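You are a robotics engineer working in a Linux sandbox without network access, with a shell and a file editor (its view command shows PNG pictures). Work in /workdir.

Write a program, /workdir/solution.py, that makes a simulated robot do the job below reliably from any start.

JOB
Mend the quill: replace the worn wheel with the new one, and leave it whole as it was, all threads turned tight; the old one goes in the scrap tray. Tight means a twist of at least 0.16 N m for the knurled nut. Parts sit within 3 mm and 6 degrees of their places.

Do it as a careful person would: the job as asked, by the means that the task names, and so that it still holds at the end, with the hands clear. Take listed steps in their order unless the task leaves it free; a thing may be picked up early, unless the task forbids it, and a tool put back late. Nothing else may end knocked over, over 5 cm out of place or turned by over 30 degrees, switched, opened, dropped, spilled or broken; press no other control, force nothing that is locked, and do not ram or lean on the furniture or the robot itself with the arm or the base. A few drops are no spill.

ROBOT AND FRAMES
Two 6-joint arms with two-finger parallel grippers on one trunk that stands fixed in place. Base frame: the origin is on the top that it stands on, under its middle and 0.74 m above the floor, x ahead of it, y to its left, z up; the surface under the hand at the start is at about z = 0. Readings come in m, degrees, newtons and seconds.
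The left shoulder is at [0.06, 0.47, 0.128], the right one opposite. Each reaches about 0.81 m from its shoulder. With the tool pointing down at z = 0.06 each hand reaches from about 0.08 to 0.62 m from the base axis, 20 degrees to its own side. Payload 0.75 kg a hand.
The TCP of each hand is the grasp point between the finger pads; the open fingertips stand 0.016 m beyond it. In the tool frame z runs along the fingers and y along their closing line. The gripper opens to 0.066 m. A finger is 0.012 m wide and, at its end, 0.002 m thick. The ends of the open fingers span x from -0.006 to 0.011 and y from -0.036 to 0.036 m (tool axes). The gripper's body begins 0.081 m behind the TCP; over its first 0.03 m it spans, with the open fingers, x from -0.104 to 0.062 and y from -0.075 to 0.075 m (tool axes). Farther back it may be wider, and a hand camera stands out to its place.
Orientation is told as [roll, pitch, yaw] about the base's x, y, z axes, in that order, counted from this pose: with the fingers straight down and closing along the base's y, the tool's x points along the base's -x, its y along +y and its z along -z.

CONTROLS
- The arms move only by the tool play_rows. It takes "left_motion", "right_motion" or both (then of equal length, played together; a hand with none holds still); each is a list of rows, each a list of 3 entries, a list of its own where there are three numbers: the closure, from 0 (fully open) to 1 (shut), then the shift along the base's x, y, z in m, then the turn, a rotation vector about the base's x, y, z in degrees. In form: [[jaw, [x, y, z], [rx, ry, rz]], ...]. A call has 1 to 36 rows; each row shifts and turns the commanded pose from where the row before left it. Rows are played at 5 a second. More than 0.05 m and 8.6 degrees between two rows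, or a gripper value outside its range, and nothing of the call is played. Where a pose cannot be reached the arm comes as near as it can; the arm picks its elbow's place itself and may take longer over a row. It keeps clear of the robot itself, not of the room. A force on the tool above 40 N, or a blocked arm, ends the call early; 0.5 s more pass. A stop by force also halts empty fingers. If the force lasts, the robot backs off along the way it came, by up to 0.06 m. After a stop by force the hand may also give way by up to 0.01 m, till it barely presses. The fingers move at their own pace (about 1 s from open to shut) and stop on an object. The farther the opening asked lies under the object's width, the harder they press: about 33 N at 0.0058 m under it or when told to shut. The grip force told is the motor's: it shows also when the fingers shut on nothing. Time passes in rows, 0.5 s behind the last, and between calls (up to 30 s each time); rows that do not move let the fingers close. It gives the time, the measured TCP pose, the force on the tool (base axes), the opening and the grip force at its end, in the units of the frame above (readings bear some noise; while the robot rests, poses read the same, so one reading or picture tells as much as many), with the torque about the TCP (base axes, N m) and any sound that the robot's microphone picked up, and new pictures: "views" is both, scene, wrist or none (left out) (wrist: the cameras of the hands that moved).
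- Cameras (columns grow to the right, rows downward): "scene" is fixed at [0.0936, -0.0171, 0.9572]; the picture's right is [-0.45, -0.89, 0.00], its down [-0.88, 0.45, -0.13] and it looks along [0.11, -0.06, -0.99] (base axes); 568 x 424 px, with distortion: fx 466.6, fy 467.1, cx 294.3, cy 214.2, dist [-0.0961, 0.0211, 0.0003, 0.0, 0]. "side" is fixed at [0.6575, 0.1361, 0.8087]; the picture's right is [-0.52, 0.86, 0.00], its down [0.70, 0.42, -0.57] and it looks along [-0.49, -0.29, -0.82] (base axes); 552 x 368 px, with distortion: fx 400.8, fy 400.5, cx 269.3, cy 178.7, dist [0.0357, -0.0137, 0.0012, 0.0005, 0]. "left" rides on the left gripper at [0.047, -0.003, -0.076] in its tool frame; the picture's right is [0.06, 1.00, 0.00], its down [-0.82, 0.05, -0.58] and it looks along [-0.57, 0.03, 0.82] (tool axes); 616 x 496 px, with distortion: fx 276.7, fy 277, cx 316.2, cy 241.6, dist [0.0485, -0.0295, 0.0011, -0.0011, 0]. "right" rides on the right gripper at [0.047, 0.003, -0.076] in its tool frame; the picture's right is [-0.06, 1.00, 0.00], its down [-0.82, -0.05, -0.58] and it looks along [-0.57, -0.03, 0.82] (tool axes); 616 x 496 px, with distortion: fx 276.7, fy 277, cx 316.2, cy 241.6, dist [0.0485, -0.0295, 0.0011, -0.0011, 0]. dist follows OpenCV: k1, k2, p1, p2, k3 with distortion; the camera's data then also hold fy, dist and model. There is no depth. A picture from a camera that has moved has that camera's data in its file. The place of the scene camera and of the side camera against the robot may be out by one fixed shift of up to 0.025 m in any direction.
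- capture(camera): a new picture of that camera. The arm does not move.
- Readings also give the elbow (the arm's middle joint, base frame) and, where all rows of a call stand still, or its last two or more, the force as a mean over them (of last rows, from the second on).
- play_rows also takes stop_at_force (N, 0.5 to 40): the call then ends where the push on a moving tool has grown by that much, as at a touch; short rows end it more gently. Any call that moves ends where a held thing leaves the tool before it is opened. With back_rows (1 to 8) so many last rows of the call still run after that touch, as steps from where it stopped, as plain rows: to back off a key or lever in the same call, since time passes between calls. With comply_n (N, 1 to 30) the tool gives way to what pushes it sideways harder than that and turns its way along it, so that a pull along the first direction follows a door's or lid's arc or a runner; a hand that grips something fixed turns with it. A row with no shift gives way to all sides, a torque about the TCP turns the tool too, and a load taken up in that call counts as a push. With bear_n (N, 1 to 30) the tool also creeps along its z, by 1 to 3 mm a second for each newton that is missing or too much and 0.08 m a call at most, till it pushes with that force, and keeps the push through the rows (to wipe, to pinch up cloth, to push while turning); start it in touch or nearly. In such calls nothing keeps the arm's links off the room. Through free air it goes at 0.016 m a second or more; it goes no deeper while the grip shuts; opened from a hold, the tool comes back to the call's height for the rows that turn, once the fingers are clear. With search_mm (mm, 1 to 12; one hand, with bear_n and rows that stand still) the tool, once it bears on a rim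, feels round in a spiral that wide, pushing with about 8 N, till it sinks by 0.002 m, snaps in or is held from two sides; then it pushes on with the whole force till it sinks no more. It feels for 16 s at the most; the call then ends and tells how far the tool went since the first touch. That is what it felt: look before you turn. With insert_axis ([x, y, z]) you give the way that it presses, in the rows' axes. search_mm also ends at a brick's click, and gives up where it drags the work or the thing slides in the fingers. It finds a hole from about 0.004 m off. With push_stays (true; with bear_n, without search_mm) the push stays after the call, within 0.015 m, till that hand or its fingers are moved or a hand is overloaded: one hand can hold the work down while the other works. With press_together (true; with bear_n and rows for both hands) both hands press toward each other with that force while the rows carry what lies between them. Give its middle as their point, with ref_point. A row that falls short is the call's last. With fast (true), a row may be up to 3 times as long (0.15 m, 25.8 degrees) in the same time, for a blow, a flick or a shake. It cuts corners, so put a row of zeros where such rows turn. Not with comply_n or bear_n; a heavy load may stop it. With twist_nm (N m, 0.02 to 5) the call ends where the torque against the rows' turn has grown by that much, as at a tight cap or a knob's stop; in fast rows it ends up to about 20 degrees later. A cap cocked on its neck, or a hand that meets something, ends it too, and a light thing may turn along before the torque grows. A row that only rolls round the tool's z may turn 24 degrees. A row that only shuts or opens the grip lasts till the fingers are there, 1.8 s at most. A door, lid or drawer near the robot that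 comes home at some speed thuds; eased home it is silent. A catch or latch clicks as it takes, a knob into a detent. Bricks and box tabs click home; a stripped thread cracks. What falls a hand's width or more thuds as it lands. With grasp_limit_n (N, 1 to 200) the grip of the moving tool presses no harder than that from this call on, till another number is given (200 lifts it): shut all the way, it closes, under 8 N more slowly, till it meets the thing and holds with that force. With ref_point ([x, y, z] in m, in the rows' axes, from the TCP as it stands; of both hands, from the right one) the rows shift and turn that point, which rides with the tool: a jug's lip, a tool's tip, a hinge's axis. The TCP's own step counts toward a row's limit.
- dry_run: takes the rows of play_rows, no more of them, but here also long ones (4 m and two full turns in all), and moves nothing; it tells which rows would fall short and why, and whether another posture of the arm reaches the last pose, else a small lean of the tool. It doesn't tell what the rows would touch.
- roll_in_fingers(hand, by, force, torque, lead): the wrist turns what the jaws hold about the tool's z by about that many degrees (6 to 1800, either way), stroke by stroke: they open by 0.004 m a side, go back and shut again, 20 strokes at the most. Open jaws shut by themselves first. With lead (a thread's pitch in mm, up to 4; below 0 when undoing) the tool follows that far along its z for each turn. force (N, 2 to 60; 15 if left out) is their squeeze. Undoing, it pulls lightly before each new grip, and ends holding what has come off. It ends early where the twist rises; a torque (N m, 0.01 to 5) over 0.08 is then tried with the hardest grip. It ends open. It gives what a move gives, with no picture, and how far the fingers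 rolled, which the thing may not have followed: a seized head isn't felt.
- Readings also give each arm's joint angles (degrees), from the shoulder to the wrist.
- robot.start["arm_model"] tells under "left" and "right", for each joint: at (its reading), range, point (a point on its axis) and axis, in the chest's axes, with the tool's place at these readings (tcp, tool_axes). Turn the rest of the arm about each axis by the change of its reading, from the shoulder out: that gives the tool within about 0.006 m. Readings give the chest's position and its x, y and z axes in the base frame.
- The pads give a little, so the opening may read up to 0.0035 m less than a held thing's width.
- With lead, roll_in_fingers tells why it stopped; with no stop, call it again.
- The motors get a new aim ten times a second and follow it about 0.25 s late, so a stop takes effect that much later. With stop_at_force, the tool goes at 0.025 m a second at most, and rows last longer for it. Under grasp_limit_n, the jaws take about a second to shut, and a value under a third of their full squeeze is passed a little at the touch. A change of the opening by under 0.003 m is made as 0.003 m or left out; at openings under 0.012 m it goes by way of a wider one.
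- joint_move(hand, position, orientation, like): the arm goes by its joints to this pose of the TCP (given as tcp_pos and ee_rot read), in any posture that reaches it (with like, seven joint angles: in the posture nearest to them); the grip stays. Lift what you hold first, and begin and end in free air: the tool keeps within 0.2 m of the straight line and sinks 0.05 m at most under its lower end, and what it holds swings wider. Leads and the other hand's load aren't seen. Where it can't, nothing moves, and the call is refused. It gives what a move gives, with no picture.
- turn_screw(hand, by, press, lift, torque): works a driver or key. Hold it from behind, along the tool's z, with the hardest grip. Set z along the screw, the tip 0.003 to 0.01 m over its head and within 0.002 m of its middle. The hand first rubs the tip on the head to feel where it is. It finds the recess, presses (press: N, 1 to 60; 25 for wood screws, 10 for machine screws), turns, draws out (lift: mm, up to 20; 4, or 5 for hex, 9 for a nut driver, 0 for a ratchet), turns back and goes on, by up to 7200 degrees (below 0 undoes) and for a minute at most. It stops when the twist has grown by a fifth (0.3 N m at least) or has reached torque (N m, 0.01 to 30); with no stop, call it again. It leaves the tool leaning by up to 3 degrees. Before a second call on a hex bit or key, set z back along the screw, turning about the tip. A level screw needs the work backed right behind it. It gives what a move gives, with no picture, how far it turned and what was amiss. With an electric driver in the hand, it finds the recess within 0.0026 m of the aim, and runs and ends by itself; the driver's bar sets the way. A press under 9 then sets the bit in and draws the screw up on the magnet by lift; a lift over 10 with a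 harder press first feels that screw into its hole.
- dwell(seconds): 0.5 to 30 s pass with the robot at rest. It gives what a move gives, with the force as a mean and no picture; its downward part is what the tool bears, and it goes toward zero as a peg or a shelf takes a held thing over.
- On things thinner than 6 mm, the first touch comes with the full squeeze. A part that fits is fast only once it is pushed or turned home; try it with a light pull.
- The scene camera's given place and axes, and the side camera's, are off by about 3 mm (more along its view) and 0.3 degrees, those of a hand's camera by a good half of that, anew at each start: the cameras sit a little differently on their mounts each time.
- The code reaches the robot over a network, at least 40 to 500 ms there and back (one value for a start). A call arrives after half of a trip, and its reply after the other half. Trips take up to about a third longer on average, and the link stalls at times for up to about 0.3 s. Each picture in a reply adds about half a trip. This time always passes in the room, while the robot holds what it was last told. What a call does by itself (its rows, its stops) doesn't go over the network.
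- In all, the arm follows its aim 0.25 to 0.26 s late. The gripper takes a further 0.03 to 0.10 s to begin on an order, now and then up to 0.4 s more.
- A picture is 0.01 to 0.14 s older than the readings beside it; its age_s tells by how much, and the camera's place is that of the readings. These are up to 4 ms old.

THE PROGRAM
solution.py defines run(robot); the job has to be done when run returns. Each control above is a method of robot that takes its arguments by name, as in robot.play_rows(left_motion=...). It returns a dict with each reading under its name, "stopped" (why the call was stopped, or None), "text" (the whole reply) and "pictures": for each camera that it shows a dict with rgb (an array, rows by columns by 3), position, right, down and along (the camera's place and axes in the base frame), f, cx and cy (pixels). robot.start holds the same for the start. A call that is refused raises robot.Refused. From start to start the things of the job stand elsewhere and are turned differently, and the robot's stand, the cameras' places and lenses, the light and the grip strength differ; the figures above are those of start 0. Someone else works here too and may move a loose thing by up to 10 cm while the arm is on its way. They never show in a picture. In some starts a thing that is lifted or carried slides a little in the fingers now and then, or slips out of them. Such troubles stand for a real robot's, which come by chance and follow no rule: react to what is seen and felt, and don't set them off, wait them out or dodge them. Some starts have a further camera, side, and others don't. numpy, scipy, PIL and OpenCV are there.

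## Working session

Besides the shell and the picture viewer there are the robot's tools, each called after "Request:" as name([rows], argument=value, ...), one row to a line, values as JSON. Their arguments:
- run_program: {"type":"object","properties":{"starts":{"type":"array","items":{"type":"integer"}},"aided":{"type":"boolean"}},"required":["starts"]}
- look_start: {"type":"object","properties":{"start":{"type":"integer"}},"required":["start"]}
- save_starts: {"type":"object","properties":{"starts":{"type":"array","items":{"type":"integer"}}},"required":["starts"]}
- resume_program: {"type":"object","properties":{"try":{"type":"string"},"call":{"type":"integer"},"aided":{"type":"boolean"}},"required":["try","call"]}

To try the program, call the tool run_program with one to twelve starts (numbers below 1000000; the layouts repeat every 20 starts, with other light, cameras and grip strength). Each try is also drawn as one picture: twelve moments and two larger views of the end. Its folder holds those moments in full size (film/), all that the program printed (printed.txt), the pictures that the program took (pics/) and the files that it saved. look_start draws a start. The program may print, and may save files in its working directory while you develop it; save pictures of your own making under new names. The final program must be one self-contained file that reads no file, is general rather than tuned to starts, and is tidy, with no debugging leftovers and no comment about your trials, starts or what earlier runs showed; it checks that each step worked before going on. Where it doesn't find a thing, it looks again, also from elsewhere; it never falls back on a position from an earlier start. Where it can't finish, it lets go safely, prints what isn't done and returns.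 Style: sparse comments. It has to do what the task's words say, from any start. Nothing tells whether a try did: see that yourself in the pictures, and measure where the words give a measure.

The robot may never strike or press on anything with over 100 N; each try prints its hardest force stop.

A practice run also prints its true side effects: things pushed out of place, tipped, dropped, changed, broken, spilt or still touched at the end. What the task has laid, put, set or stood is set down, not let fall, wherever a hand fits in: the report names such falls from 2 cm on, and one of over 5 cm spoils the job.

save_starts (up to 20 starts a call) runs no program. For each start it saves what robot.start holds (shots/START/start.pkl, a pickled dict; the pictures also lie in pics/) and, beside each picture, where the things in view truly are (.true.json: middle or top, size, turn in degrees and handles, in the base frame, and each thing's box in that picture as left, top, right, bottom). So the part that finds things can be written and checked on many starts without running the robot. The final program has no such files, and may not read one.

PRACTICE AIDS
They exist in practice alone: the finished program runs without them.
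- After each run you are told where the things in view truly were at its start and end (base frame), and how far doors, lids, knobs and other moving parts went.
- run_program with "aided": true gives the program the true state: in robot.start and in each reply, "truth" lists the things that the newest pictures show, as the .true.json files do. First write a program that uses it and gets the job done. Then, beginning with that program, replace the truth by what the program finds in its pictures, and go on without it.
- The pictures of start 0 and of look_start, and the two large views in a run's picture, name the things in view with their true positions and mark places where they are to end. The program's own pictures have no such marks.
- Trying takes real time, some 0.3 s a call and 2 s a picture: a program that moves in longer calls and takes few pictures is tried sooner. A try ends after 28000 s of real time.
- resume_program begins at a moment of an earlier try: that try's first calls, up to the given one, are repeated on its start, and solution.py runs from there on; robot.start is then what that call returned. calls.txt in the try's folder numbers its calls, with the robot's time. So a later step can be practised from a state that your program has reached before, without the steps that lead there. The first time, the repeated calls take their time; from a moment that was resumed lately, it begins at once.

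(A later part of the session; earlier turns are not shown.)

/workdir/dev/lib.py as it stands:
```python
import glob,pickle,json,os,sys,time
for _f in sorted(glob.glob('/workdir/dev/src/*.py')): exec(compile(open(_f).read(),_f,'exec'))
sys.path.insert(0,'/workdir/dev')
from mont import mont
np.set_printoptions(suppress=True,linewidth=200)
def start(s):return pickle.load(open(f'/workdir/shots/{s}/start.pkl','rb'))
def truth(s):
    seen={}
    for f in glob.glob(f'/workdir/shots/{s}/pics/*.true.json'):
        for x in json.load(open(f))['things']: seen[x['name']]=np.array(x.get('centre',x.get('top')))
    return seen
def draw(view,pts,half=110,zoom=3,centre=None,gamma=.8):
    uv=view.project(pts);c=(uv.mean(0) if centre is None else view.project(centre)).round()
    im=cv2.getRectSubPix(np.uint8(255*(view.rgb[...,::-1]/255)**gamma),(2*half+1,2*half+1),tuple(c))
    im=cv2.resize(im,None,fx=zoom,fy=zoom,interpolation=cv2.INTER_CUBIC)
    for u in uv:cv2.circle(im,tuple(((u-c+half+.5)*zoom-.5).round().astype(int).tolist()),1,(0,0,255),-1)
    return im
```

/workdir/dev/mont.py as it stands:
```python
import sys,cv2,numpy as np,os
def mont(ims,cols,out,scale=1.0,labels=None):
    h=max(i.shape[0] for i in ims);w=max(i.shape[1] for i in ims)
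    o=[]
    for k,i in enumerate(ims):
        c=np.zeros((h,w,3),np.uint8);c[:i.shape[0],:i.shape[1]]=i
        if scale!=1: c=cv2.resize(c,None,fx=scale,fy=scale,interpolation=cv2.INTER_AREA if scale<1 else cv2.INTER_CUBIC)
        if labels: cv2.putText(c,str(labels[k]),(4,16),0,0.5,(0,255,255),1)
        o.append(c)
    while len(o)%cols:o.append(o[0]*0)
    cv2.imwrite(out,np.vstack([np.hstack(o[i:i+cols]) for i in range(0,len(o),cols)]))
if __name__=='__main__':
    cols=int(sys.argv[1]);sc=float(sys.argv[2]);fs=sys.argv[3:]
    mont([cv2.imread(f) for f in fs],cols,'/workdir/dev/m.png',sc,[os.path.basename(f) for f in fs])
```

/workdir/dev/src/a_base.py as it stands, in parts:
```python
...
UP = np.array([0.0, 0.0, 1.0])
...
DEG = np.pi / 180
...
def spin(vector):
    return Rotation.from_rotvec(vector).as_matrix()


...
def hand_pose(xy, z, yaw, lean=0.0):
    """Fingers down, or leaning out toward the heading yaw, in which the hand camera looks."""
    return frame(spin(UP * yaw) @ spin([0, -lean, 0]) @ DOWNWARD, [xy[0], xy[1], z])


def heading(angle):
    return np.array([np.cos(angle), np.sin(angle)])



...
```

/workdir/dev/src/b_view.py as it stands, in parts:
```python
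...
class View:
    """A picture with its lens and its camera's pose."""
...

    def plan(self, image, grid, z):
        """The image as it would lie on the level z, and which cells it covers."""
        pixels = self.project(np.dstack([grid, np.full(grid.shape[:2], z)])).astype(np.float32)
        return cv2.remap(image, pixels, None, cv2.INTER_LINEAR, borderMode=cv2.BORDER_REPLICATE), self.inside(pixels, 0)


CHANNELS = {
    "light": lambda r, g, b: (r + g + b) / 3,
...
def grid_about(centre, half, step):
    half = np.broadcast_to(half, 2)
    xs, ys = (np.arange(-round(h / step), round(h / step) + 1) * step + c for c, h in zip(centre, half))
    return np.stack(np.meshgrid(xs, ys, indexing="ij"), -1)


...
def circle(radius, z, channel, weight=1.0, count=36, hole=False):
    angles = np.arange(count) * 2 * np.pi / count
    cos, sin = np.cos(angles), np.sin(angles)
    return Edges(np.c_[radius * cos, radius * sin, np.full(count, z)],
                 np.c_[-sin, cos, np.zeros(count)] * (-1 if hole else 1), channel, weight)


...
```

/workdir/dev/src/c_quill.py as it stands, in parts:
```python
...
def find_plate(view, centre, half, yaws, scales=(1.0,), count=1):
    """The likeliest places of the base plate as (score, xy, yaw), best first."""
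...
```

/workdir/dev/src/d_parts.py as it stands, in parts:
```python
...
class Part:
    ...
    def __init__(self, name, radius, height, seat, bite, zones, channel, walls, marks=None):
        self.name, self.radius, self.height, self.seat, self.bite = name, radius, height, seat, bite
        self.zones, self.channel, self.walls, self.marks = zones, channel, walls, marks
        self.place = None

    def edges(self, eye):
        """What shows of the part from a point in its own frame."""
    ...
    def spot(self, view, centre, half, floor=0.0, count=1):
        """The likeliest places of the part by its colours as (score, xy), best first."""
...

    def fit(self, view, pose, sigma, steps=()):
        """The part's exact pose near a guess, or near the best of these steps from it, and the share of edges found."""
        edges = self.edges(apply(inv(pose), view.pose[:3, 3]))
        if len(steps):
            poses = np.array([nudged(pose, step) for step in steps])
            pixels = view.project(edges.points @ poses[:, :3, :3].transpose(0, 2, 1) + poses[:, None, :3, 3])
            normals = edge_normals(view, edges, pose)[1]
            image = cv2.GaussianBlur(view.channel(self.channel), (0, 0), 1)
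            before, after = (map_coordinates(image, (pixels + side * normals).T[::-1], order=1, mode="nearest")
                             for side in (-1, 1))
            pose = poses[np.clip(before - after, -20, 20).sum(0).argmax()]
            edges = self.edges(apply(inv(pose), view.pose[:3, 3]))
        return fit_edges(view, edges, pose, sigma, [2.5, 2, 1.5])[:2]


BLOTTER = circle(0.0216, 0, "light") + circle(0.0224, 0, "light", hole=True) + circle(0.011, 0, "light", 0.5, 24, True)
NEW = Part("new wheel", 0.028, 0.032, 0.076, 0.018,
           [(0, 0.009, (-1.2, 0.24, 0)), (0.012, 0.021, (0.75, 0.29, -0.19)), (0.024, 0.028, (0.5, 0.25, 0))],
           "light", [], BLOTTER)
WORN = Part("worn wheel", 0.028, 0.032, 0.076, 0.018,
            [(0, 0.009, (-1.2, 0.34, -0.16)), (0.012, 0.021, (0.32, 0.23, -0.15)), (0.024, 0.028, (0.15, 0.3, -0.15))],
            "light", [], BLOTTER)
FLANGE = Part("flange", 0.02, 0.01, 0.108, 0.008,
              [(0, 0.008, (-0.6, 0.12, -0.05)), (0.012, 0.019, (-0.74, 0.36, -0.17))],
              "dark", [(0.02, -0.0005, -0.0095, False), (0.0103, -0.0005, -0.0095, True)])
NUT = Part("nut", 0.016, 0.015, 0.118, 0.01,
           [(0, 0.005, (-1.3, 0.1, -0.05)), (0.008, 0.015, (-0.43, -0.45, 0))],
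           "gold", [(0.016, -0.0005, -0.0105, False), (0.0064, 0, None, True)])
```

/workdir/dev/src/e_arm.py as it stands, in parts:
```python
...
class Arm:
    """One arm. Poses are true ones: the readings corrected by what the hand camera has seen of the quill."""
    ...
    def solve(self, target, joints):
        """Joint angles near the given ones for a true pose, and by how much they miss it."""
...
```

```bash
cd /workdir/dev && python - <<'E'
p='src/d_parts.py';s=open(p).read()
s=s.replace('circle(0.0216, 0, "light") + circle(0.0224, 0, "light", hole=True) + circle(0.011, 0,','circle(0.0215, 0, "light") + circle(0.0223, 0, "light", hole=True) + circle(0.0109, 0,')
s=s.replace('[(0.02, -0.0005, -0.0095, False), (0.0103,','[(0.0203, -0.0005, -0.0095, False), (0.0105,')
s=s.replace('[(0.016, -0.0005, -0.0105, False), (0.0064,','[(0.0164, -0.0005, -0.0105, False), (0.0066,')
s+='''
TRAY_HALF, TRAY_FLOOR, TRAY_RIM = np.array([0.075, 0.06]), 0.004, 0.026


def wood_and_red(view, grid, z):
    """Which cells on the level z show the bench's top, and which the scrap tray."""
    tints, shown = view.plan(cv2.GaussianBlur(view.tints(), (0, 0), 1), grid, z)
    _, blueness, redness = np.moveaxis(tints, 2, 0)
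    return shown & (blueness < -0.24) & (redness > 0.12) & (redness < 0.42), shown & (redness > 0.55)


def find_tray(view, centre, half):
    """The tray's middle and the share of it that shows; whatever is neither wood nor red may hide it."""
    step = 0.002
    grid, cells = grid_about(centre, np.add(half, 0.1), step), grid_about((0, 0), 0.1, step)
    wood, red = wood_and_red(view, grid, TRAY_RIM * 0.6)
    score = -np.inf
    for yaw in np.arange(0, 180, 4) * DEG:
        inside = (np.abs(cells @ spin(UP * yaw)[:2, :2]) < TRAY_HALF).all(2)
        score = np.maximum(score, cv2.matchTemplate(np.float32(red) - wood, np.float32(inside), cv2.TM_CCORR) / inside.sum())
    return grid[50:-50, 50:-50][score >= score.max() - 0.01].mean(0), score.max()
'''
open(p,'w').write(s)
E
cat > t14.py <<'E'
from lib import *
ims=[]
for s in range(20):
    st=start(s);T=truth(s);v=View(st['pictures']['scene'])
    (a,b,c),=find_plate(v,(0.3,0),(0.22,0.35),np.arange(0,360,6)*DEG);off=b-T['worn wheel'][:2]
    t0=time.time();xy,sc=find_tray(v,(.3,0),(.25,.45));t1=time.time()-t0
    f=NEW.spot(v,(.3,0),(.25,.5),count=2)
    G=grid_about((.3,0),(.35,.6),.003);w,r=wood_and_red(v,G,0);im=np.uint8(v.plan(v.rgb,G,0)[0][...,::-1]).copy();im[w]=im[w]*.5+[0,100,0];im[r]=[0,0,255];ims.append(im[::-1,::-1].copy())
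    print(s,'tray %.2f'%sc,((xy-off-T.get('scrap tray',np.r_[np.nan,0])[:2])*1e3).round(),'%.1fs'%t1,'new %.2f %.2f'%(f[0][0],f[1][0]),((f[0][1]-off-T['new wheel'][:2])*1e3).round(),'as worn %.2f'%WORN.spot(v,f[0][1],.003)[0][0],np.median(v.plan(v.tints(),G,0)[0][w],0).round(2))
mont(ims,4,'m.png',1.1,list(range(20)))
E
python t14.py
```

```text
0 tray 0.99 [ 1. -4.] 0.1s new 0.92 0.32 [-3.  3.] as worn 0.75 [ 4.52 -0.38  0.21]
1 tray 0.35 [-1.  0.] 0.1s new 0.83 0.33 [-3.  1.] as worn 0.64 [ 4.48 -0.43  0.2 ]
2 tray 0.92 [ 0. -2.] 0.1s new 0.82 0.36 [-2.  0.] as worn 0.62 [ 4.49 -0.38  0.19]
3 tray 0.99 [ 2. -4.] 0.1s new 0.45 0.31 [-1.  1.] as worn 0.27 [ 4.54 -0.38  0.21]
4 tray 0.71 [-2. -1.] 0.1s new 0.73 0.33 [-2. -1.] as worn 0.50 [ 4.61 -0.43  0.23]
5 tray 0.98 [ 1. -1.] 0.1s new 0.80 0.34 [-1.  0.] as worn 0.63 [ 4.56 -0.44  0.2 ]
6 tray 0.99 [ 4. -4.] 0.1s new 0.86 0.33 [-2.  3.] as worn 0.67 [ 4.62 -0.37  0.22]
7 tray 0.45 [ 5. -3.] 0.1s new 0.47 0.33 [2. 3.] as worn 0.36 [ 4.53 -0.4   0.19]
8 tray 0.12 [1. 8.] 0.1s new 0.88 0.33 [-1.  0.] as worn 0.68 [ 4.48 -0.5   0.26]
9 tray 0.39 [ 6. -5.] 0.1s new 0.87 0.42 [2. 2.] as worn 0.65 [ 4.52 -0.4   0.24]
10 tray 0.99 [-0. -2.] 0.1s new 0.88 0.38 [-3.  1.] as worn 0.72 [ 4.33 -0.49  0.24]
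11 tray 0.99 [ 3. -1.] 0.1s new 0.85 0.37 [-1.  0.] as worn 0.68 [ 4.57 -0.47  0.24]
12 tray 0.50 [ 1. -1.] 0.1s new 0.85 0.39 [-3.  0.] as worn 0.68 [ 4.66 -0.36  0.18]
13 tray 0.98 [ 0. -1.] 0.1s new 0.74 0.34 [-3.  2.] as worn 0.54 [ 4.62 -0.4   0.2 ]
14 tray 0.15 [ 0. -2.] 0.1s new 0.89 0.37 [-3. -1.] as worn 0.72 [ 4.58 -0.47  0.24]
15 tray 0.98 [1. 0.] 0.1s new 0.85 0.36 [-1.  0.] as worn 0.72 [ 4.67 -0.48  0.24]
16 tray 1.00 [ 2. -4.] 0.1s new 0.87 0.37 [-2.  1.] as worn 0.73 [ 4.4  -0.53  0.29]
17 tray 0.56 [ 1. -8.] 0.1s new 0.89 0.35 [3. 1.] as worn 0.69 [ 4.65 -0.44  0.24]
18 tray 0.99 [ 2. -4.] 0.1s new 0.85 0.38 [0. 0.] as worn 0.65 [ 4.48 -0.43  0.22]
19 tray 0.98 [ 2. -1.] 0.1s new 0.87 0.34 [0. 1.] as worn 0.69 [ 4.4  -0.4   0.21]
```

View /workdir/dev/m.png

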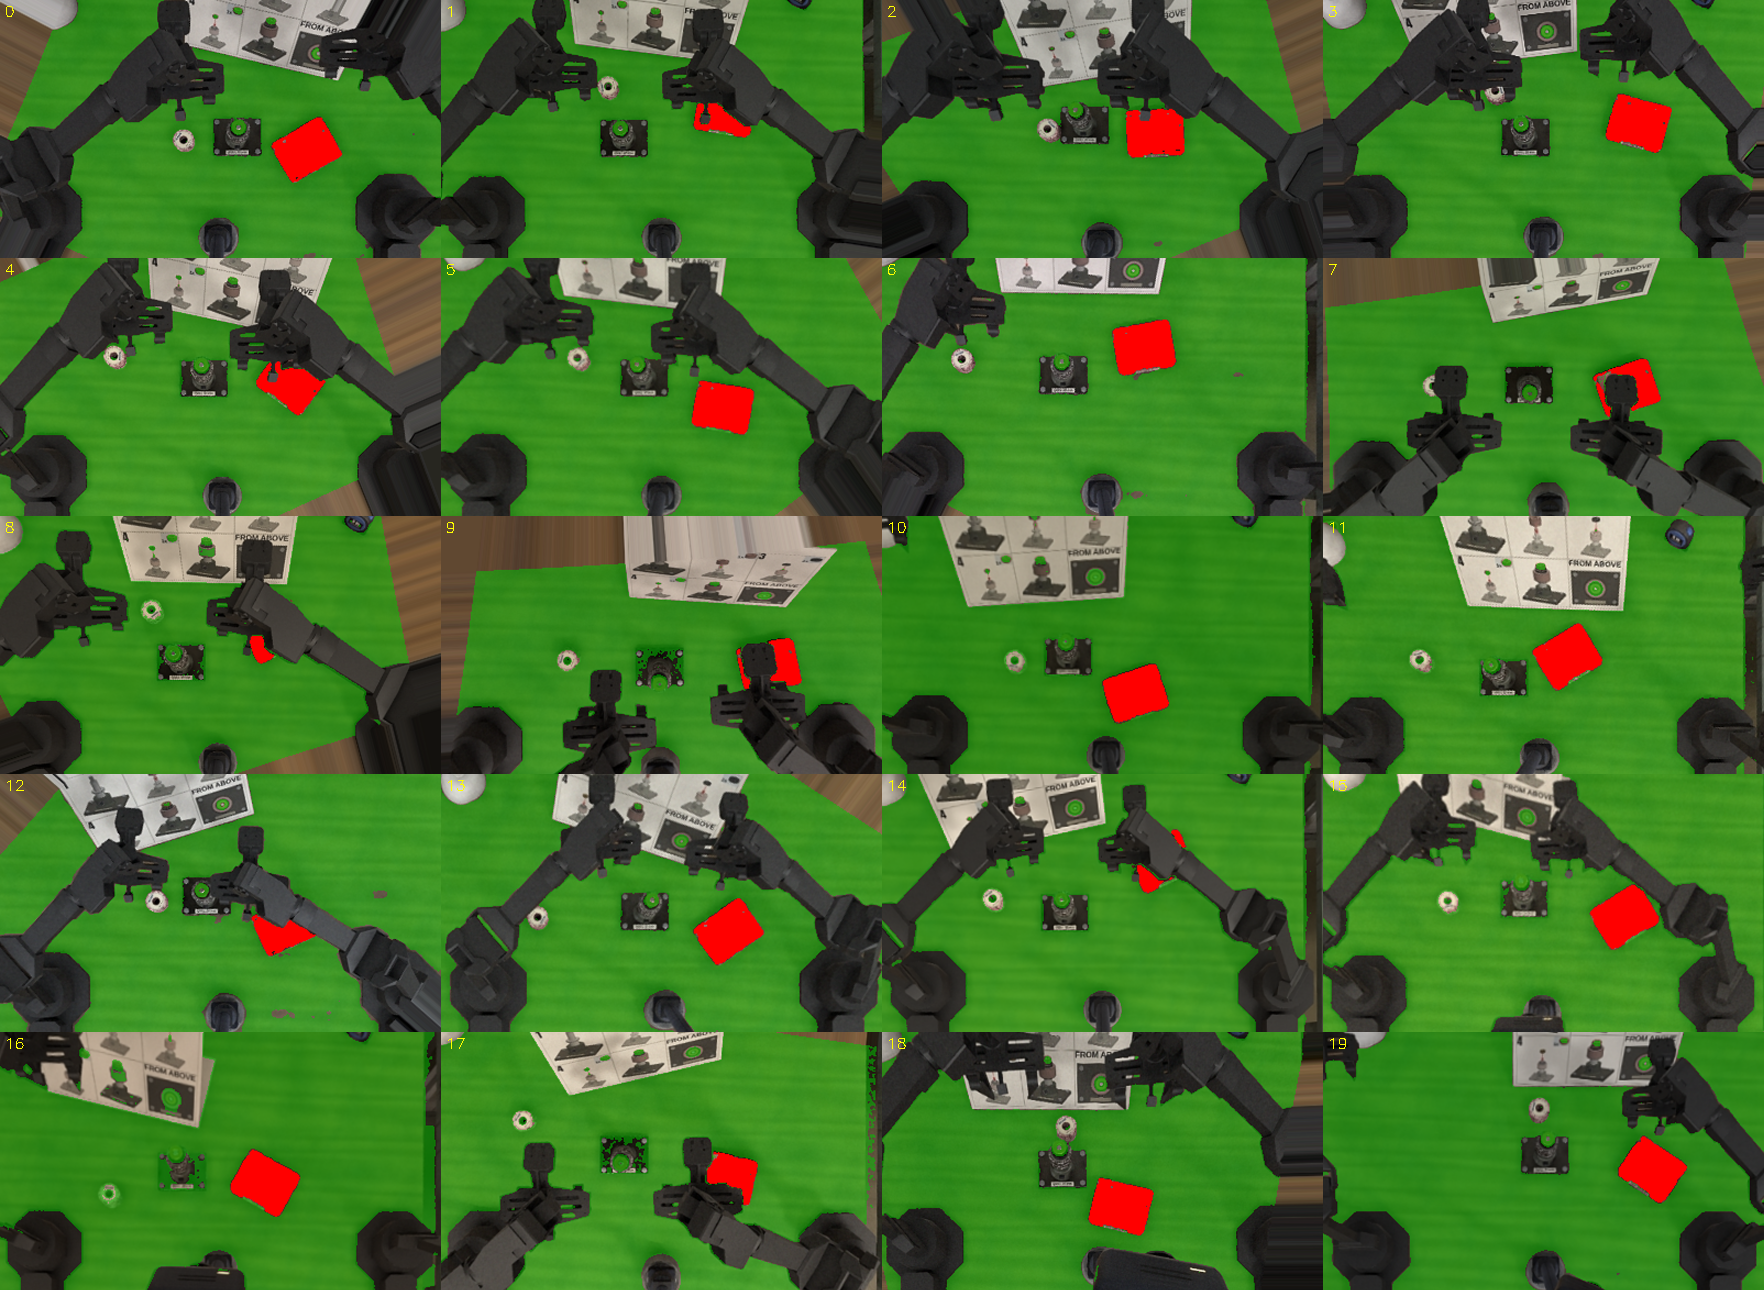

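```bash
cd /workdir/dev && python - <<'E'
p='src/d_parts.py';s=open(p).read()
a=s.index('def wood_and_red');b=s.index('def find_tray')
s=s[:a]+'''def wood_and_red(view, grid, z):
    """The tints on the level z against the bench's, which cells show the bench, and which the scrap tray."""
    tints, shown = view.plan(cv2.GaussianBlur(view.tints(), (0, 0), 1), grid, z)
    tints = tints - view.wood()
    return tints, shown & (np.abs(tints[..., 1:]) < [0.17, 0.11]).all(2), shown & (tints[..., 2] > 0.33)


'''+s[b:]
s=s.replace("    wood, red = wood_and_red(view, grid, TRAY_RIM","    _, wood, red = wood_and_red(view, grid, TRAY_RIM")
s=s.replace('''    def fit(self, view, pose, sigma, steps=()):''','''    def shows(self, view, top):
        """Whether the part's face has its colour where its top would be."""
        inner, outer, tint = self.zones[1]
        grid = grid_about(top[:2], outer, 0.001)
        radii = norm(grid - top[:2], axis=2)
        face = wood_and_red(view, grid, top[2])[0][(radii > inner) & (radii < outer)]
        return np.median(norm((face - tint) * [1, 3, 4], axis=1)) < 0.6

    def fit(self, view, pose, sigma, steps=()):''')
s=s.replace('''        self.place = None

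''','''
''')
open(p,'w').write(s)
p='src/b_view.py';s=open(p).read()
s=s.replace('''    def plan(self, image, grid, z):''','''    def wood(self):
        """The tints of the bench's top."""
        tints = self.tints()[::4, ::4].reshape(-1, 3)
        return np.median(tints[(np.abs(tints - WOOD) < [0.7, 0.2, 0.12]).all(1)], 0)

    def plan(self, image, grid, z):''')
s=s.replace('CHANNELS = {','WOOD = np.array([4.5, -0.45, 0.23])\nCHANNELS = {')
open(p,'w').write(s)
E
cat > t15.py <<'E'
from lib import *
def V(s):
    v=View(s['pic']);v.pose=s['cam'];return v
def shows(self, view, top):
        inner, outer, tint = self.zones[1]
        grid = grid_about(top[:2], outer, 0.001)
        radii = norm(grid - top[:2], axis=2)
        face = wood_and_red(view, grid, top[2])[0][(radii > inner) & (radii < outer)]
        return np.median(norm((face - tint) * [1, 3, 4], axis=1)),np.median(face,0)
for st in(4,6,7):
    S=pickle.load(open(f'../runs/007_start{st}/shots.pkl','rb'));Q=S[0]['Q']
    for s in S:
        if s['tag'] in('yaw','flange on','worn on','bare'):
            print(st,s['tag'].ljust(10),*['%.2f %s'%(a,b.round(2)) for a,b in[shows(p,V(s),np.r_[Q[:2,3],p.seat+p.height]) for p in(NUT,FLANGE,WORN,NEW)]])
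print(np.array([[View(p).wood() for k,p in start(s)['pictures'].items() if k!='side'] for s in range(20)]).reshape(20,-1).round(2))
E
python t15.py
```

```text
4 yaw        0.50 [ 0.04 -0.5   0.02] 2.69 [-0.26 -0.46  0.01] 2.07 [-0.66  0.03 -0.04] 2.47 [-0.66  0.03 -0.04]
4 yaw        0.24 [-0.58 -0.49  0.02] 2.61 [-0.59 -0.47  0.01] 1.78 [-0.71 -0.13 -0.01] 2.22 [-0.71 -0.13 -0.01]
4 yaw        0.37 [-0.74 -0.51  0.02] 2.61 [-0.75 -0.47  0.02] 1.66 [-0.75 -0.03 -0.03] 2.07 [-0.75 -0.03 -0.03]
4 yaw        0.19 [-0.4  -0.48  0.01] 2.50 [-0.39 -0.43 -0.  ] 1.78 [-0.44 -0.23 -0.02] 2.17 [-0.44 -0.23 -0.02]
4 flange on  2.77 [-0.77  0.42 -0.21] 0.29 [-0.79  0.43 -0.22] 1.27 [-0.77  0.42 -0.21] 1.58 [-0.77  0.42 -0.21]
4 worn on    2.34 [ 0.07  0.29 -0.16] 1.06 [ 0.17  0.18 -0.13] 0.23 [ 0.21  0.17 -0.13] 0.68 [ 0.21  0.17 -0.13]
4 worn on    2.17 [ 0.03  0.24 -0.14] 1.02 [ 0.14  0.19 -0.13] 0.26 [ 0.21  0.17 -0.13] 0.70 [ 0.21  0.17 -0.13]
4 bare       2.26 [-0.37  0.28 -0.15] 0.51 [-0.46  0.29 -0.17] 0.83 [-0.45  0.3  -0.18] 1.22 [-0.45  0.3  -0.18]
4 bare       1.59 [-0.07  0.08 -0.04] 0.74 [-0.24  0.21 -0.14] 0.81 [-0.33  0.29 -0.17] 1.24 [-0.33  0.29 -0.17]
4 bare       1.41 [-0.02 -0.    0.  ] 0.87 [-0.1   0.2  -0.13] 0.78 [-0.23  0.27 -0.16] 1.22 [-0.23  0.27 -0.16]
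6 yaw        0.48 [ 0.04 -0.46  0.01] 2.58 [-0.2  -0.43  0.01] 1.89 [-0.51  0.   -0.05] 2.30 [-0.51  0.   -0.05]
6 yaw        0.18 [-0.53 -0.48  0.02] 2.51 [-0.53 -0.44  0.  ] 1.70 [-0.57 -0.18 -0.02] 2.11 [-0.57 -0.18 -0.02]
6 yaw        0.34 [-0.7  -0.5   0.03] 2.59 [-0.7  -0.46  0.02] 1.69 [-0.71 -0.12 -0.02] 2.12 [-0.71 -0.12 -0.02]
6 yaw        0.19 [-0.4  -0.47  0.01] 2.52 [-0.39 -0.43 -0.  ] 1.77 [-0.42 -0.28 -0.02] 2.13 [-0.42 -0.28 -0.02]
6 flange on  2.76 [-0.77  0.41 -0.21] 0.27 [-0.79  0.42 -0.21] 1.27 [-0.77  0.42 -0.21] 1.58 [-0.77  0.42 -0.21]
6 worn on    2.36 [ 0.09  0.29 -0.16] 1.08 [ 0.19  0.18 -0.13] 0.23 [ 0.22  0.17 -0.13] 0.67 [ 0.22  0.17 -0.13]
6 worn on    2.19 [ 0.05  0.25 -0.14] 1.05 [ 0.17  0.19 -0.14] 0.24 [ 0.22  0.17 -0.13] 0.68 [ 0.22  0.17 -0.13]
6 bare       2.28 [-0.34  0.28 -0.15] 0.51 [-0.45  0.29 -0.17] 0.81 [-0.43  0.3  -0.18] 1.20 [-0.43  0.3  -0.18]
6 bare       1.96 [-0.11  0.18 -0.11] 0.66 [-0.31  0.21 -0.14] 0.81 [-0.36  0.29 -0.16] 1.23 [-0.36  0.29 -0.16]
6 bare       1.42 [-0.05  0.01 -0.01] 0.82 [-0.13  0.21 -0.13] 0.78 [-0.24  0.28 -0.16] 1.21 [-0.24  0.28 -0.16]
7 yaw        0.50 [ 0.04 -0.49  0.03] 2.60 [-0.28 -0.44  0.02] 1.91 [-0.66  0.13 -0.07] 2.32 [-0.66  0.13 -0.07]
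7 yaw        0.29 [-0.58 -0.51  0.02] 2.60 [-0.59 -0.47  0.01] 1.78 [-0.68 -0.06 -0.02] 2.20 [-0.68 -0.06 -0.02]
7 yaw        0.40 [-0.7  -0.53  0.03] 2.66 [-0.71 -0.48  0.02] 1.66 [-0.73  0.01 -0.03] 2.10 [-0.73  0.01 -0.03]
7 yaw        0.20 [-0.37 -0.49  0.01] 2.56 [-0.37 -0.45  0.  ] 1.73 [-0.42 -0.17 -0.02] 2.13 [-0.42 -0.17 -0.02]
7 flange on  2.73 [-0.76  0.41 -0.2 ] 0.25 [-0.79  0.42 -0.21] 1.26 [-0.77  0.42 -0.21] 1.57 [-0.77  0.42 -0.21]
7 worn on    2.35 [ 0.05  0.29 -0.16] 1.05 [ 0.15  0.18 -0.13] 0.25 [ 0.18  0.17 -0.13] 0.71 [ 0.18  0.17 -0.13]
7 worn on    2.16 [ 0.06  0.23 -0.14] 1.03 [ 0.14  0.19 -0.13] 0.26 [ 0.18  0.17 -0.13] 0.72 [ 0.18  0.17 -0.13]
7 bare       2.19 [-0.26  0.26 -0.15] 0.56 [-0.41  0.27 -0.16] 0.78 [-0.41  0.29 -0.18] 1.18 [-0.41  0.29 -0.18]
7 bare       1.75 [-0.06  0.12 -0.07] 0.73 [-0.21  0.19 -0.13] 0.79 [-0.3   0.27 -0.16] 1.24 [-0.3   0.27 -0.16]
7 bare       1.41 [ 0.02 -0.   -0.  ] 0.92 [-0.07  0.18 -0.12] 0.74 [-0.18  0.24 -0.15] 1.17 [-0.18  0.24 -0.15]
[[ 4.54 -0.37  0.21  4.62 -0.37  0.2   4.59 -0.4   0.22]
 [ 4.5  -0.43  0.2   4.59 -0.38  0.16  4.63 -0.45  0.21]
 [ 4.49 -0.38  0.19  4.56 -0.43  0.25  4.55 -0.43  0.24]
 [ 4.56 -0.38  0.21  4.59 -0.4   0.23  4.62 -0.42  0.24]
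 [ 4.62 -0.43  0.23  4.69 -0.4   0.21  4.55 -0.45  0.24]
 [ 4.56 -0.44  0.2   4.55 -0.44  0.21  4.4  -0.43  0.19]
 [ 4.62 -0.37  0.22  4.71 -0.4   0.24  4.58 -0.37  0.21]
 [ 4.52 -0.4   0.19  4.42 -0.47  0.23  4.47 -0.45  0.21]
 [ 4.48 -0.5   0.26  4.51 -0.5   0.27  4.6  -0.49  0.26]
 [ 4.5  -0.38  0.24  4.45 -0.45  0.24  4.38 -0.45  0.23]
 [ 4.34 -0.49  0.23  4.38 -0.51  0.27  4.46 -0.47  0.23]
 [ 4.59 -0.46  0.23  4.47 -0.43  0.22  4.66 -0.41  0.18]
 [ 4.65 -0.35  0.18  4.63 -0.36  0.19  4.63 -0.38  0.22]
 [ 4.62 -0.4   0.2   4.54 -0.41  0.21  4.5  -0.42  0.2 ]
 [ 4.58 -0.46  0.24  4.54 -0.44  0.22  4.56 -0.45  0.22]
 [ 4.65 -0.47  0.24  4.68 -0.45  0.22  4.66 -0.46  0.23]
 [ 4.4  -0.51  0.28  4.29 -0.51  0.26  4.51 -0.48  0.26]
 [ 4.65 -0.44  0.24  4.67 -0.49  0.26  4.61 -0.49  0.24]
 [ 4.49 -0.43  0.22  4.56 -0.43  0.23  4.66 -0.45  0.24]
 [ 4.4  -0.4   0.21  4.57 -0.36  0.19  4.61 -0.37  0.19]]
```

```bash
cd /workdir/dev && python - <<'E'
from lib import *
class Rb:start=start(4)
for side in('left','right'):
    A=Arm(Rb,side);print(A.pivots.round(4),A.tool[:3,3].round(4))
    for d in(.12,.16,.2,.25):
        print(d,[(lambda r:((r[0]/DEG).round(),round(r[1],4)))(A.solve(hand_pose(A.pivots[0][:2]+d*heading(-.6 if side=='left' else .6),z,0),A.joints)) for z in(.02,.18)])
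E
cat ../runs/007_start4/calls.txt | head -8; ls ../runs/007_start4
```

```text
[[0.06   0.4698 0.0799]
 [0.06   0.4698 0.1279]
 [0.1302 0.3851 0.4133]
 [0.2539 0.236  0.4631]
 [0.3157 0.1614 0.488 ]
 [0.315  0.1623 0.3832]] [0.3145 0.1631 0.2882]
0.12 [(array([ 34., -32., 162.,   0.,  50.,  34.]), np.float64(0.0)), (array([ 34., -47., 136.,   0.,  91.,  34.]), np.float64(0.0))]
0.16 [(array([ 34., -22., 156.,   0.,  46.,  34.]), np.float64(0.0)), (array([ 34., -38., 132.,   0.,  86.,  34.]), np.float64(0.0))]
0.2 [(array([ 34., -13., 149.,   0.,  45.,  34.]), np.float64(0.0)), (array([ 34., -30., 127.,   0.,  83.,  34.]), np.float64(0.0))]
0.25 [(array([ 34.,  -4., 139.,   0.,  45.,  34.]), np.float64(0.0)), (array([ 34., -20., 120.,   0.,  80.,  34.]), np.float64(0.0))]
[[ 0.06   -0.4702  0.0799]
 [ 0.06   -0.4702  0.1279]
 [ 0.1398 -0.3287  0.3871]
 [ 0.2324 -0.1643  0.4536]
 [ 0.2787 -0.0822  0.4869]
 [ 0.278  -0.0833  0.3822]] [ 0.2775 -0.0843  0.2872]
0.12 [(array([ 34., -32., 162.,   0.,  49.,  34.]), np.float64(0.0)), (array([ 34., -47., 136.,   0.,  91.,  34.]), np.float64(0.0))]
0.16 [(array([ 34., -21., 156.,   0.,  46.,  34.]), np.float64(0.0)), (array([ 34., -38., 132.,   0.,  86.,  34.]), np.float64(0.0))]
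0.2 [(array([ 34., -13., 149.,   0.,  44.,  34.]), np.float64(0.0)), (array([ 34., -30., 127.,   0.,  83.,  34.]), np.float64(0.0))]
0.25 [(array([ 34.,  -4., 139.,   0.,  45.,  34.]), np.float64(0.0)), (array([ 34., -20., 120.,   0.,  80.,  34.]), np.float64(0.0))]
1 3.1 s play_rows
2 4.5 s play_rows
3 5.3 s play_rows
4 6.7 s play_rows
5 7.5 s play_rows
6 8.9 s play_rows
7 9.7 s play_rows
8 10.9 s play_rows
cal.pkl
calls.txt
film
film.png
pics
printed.txt
shots.pkl
solution.py
```

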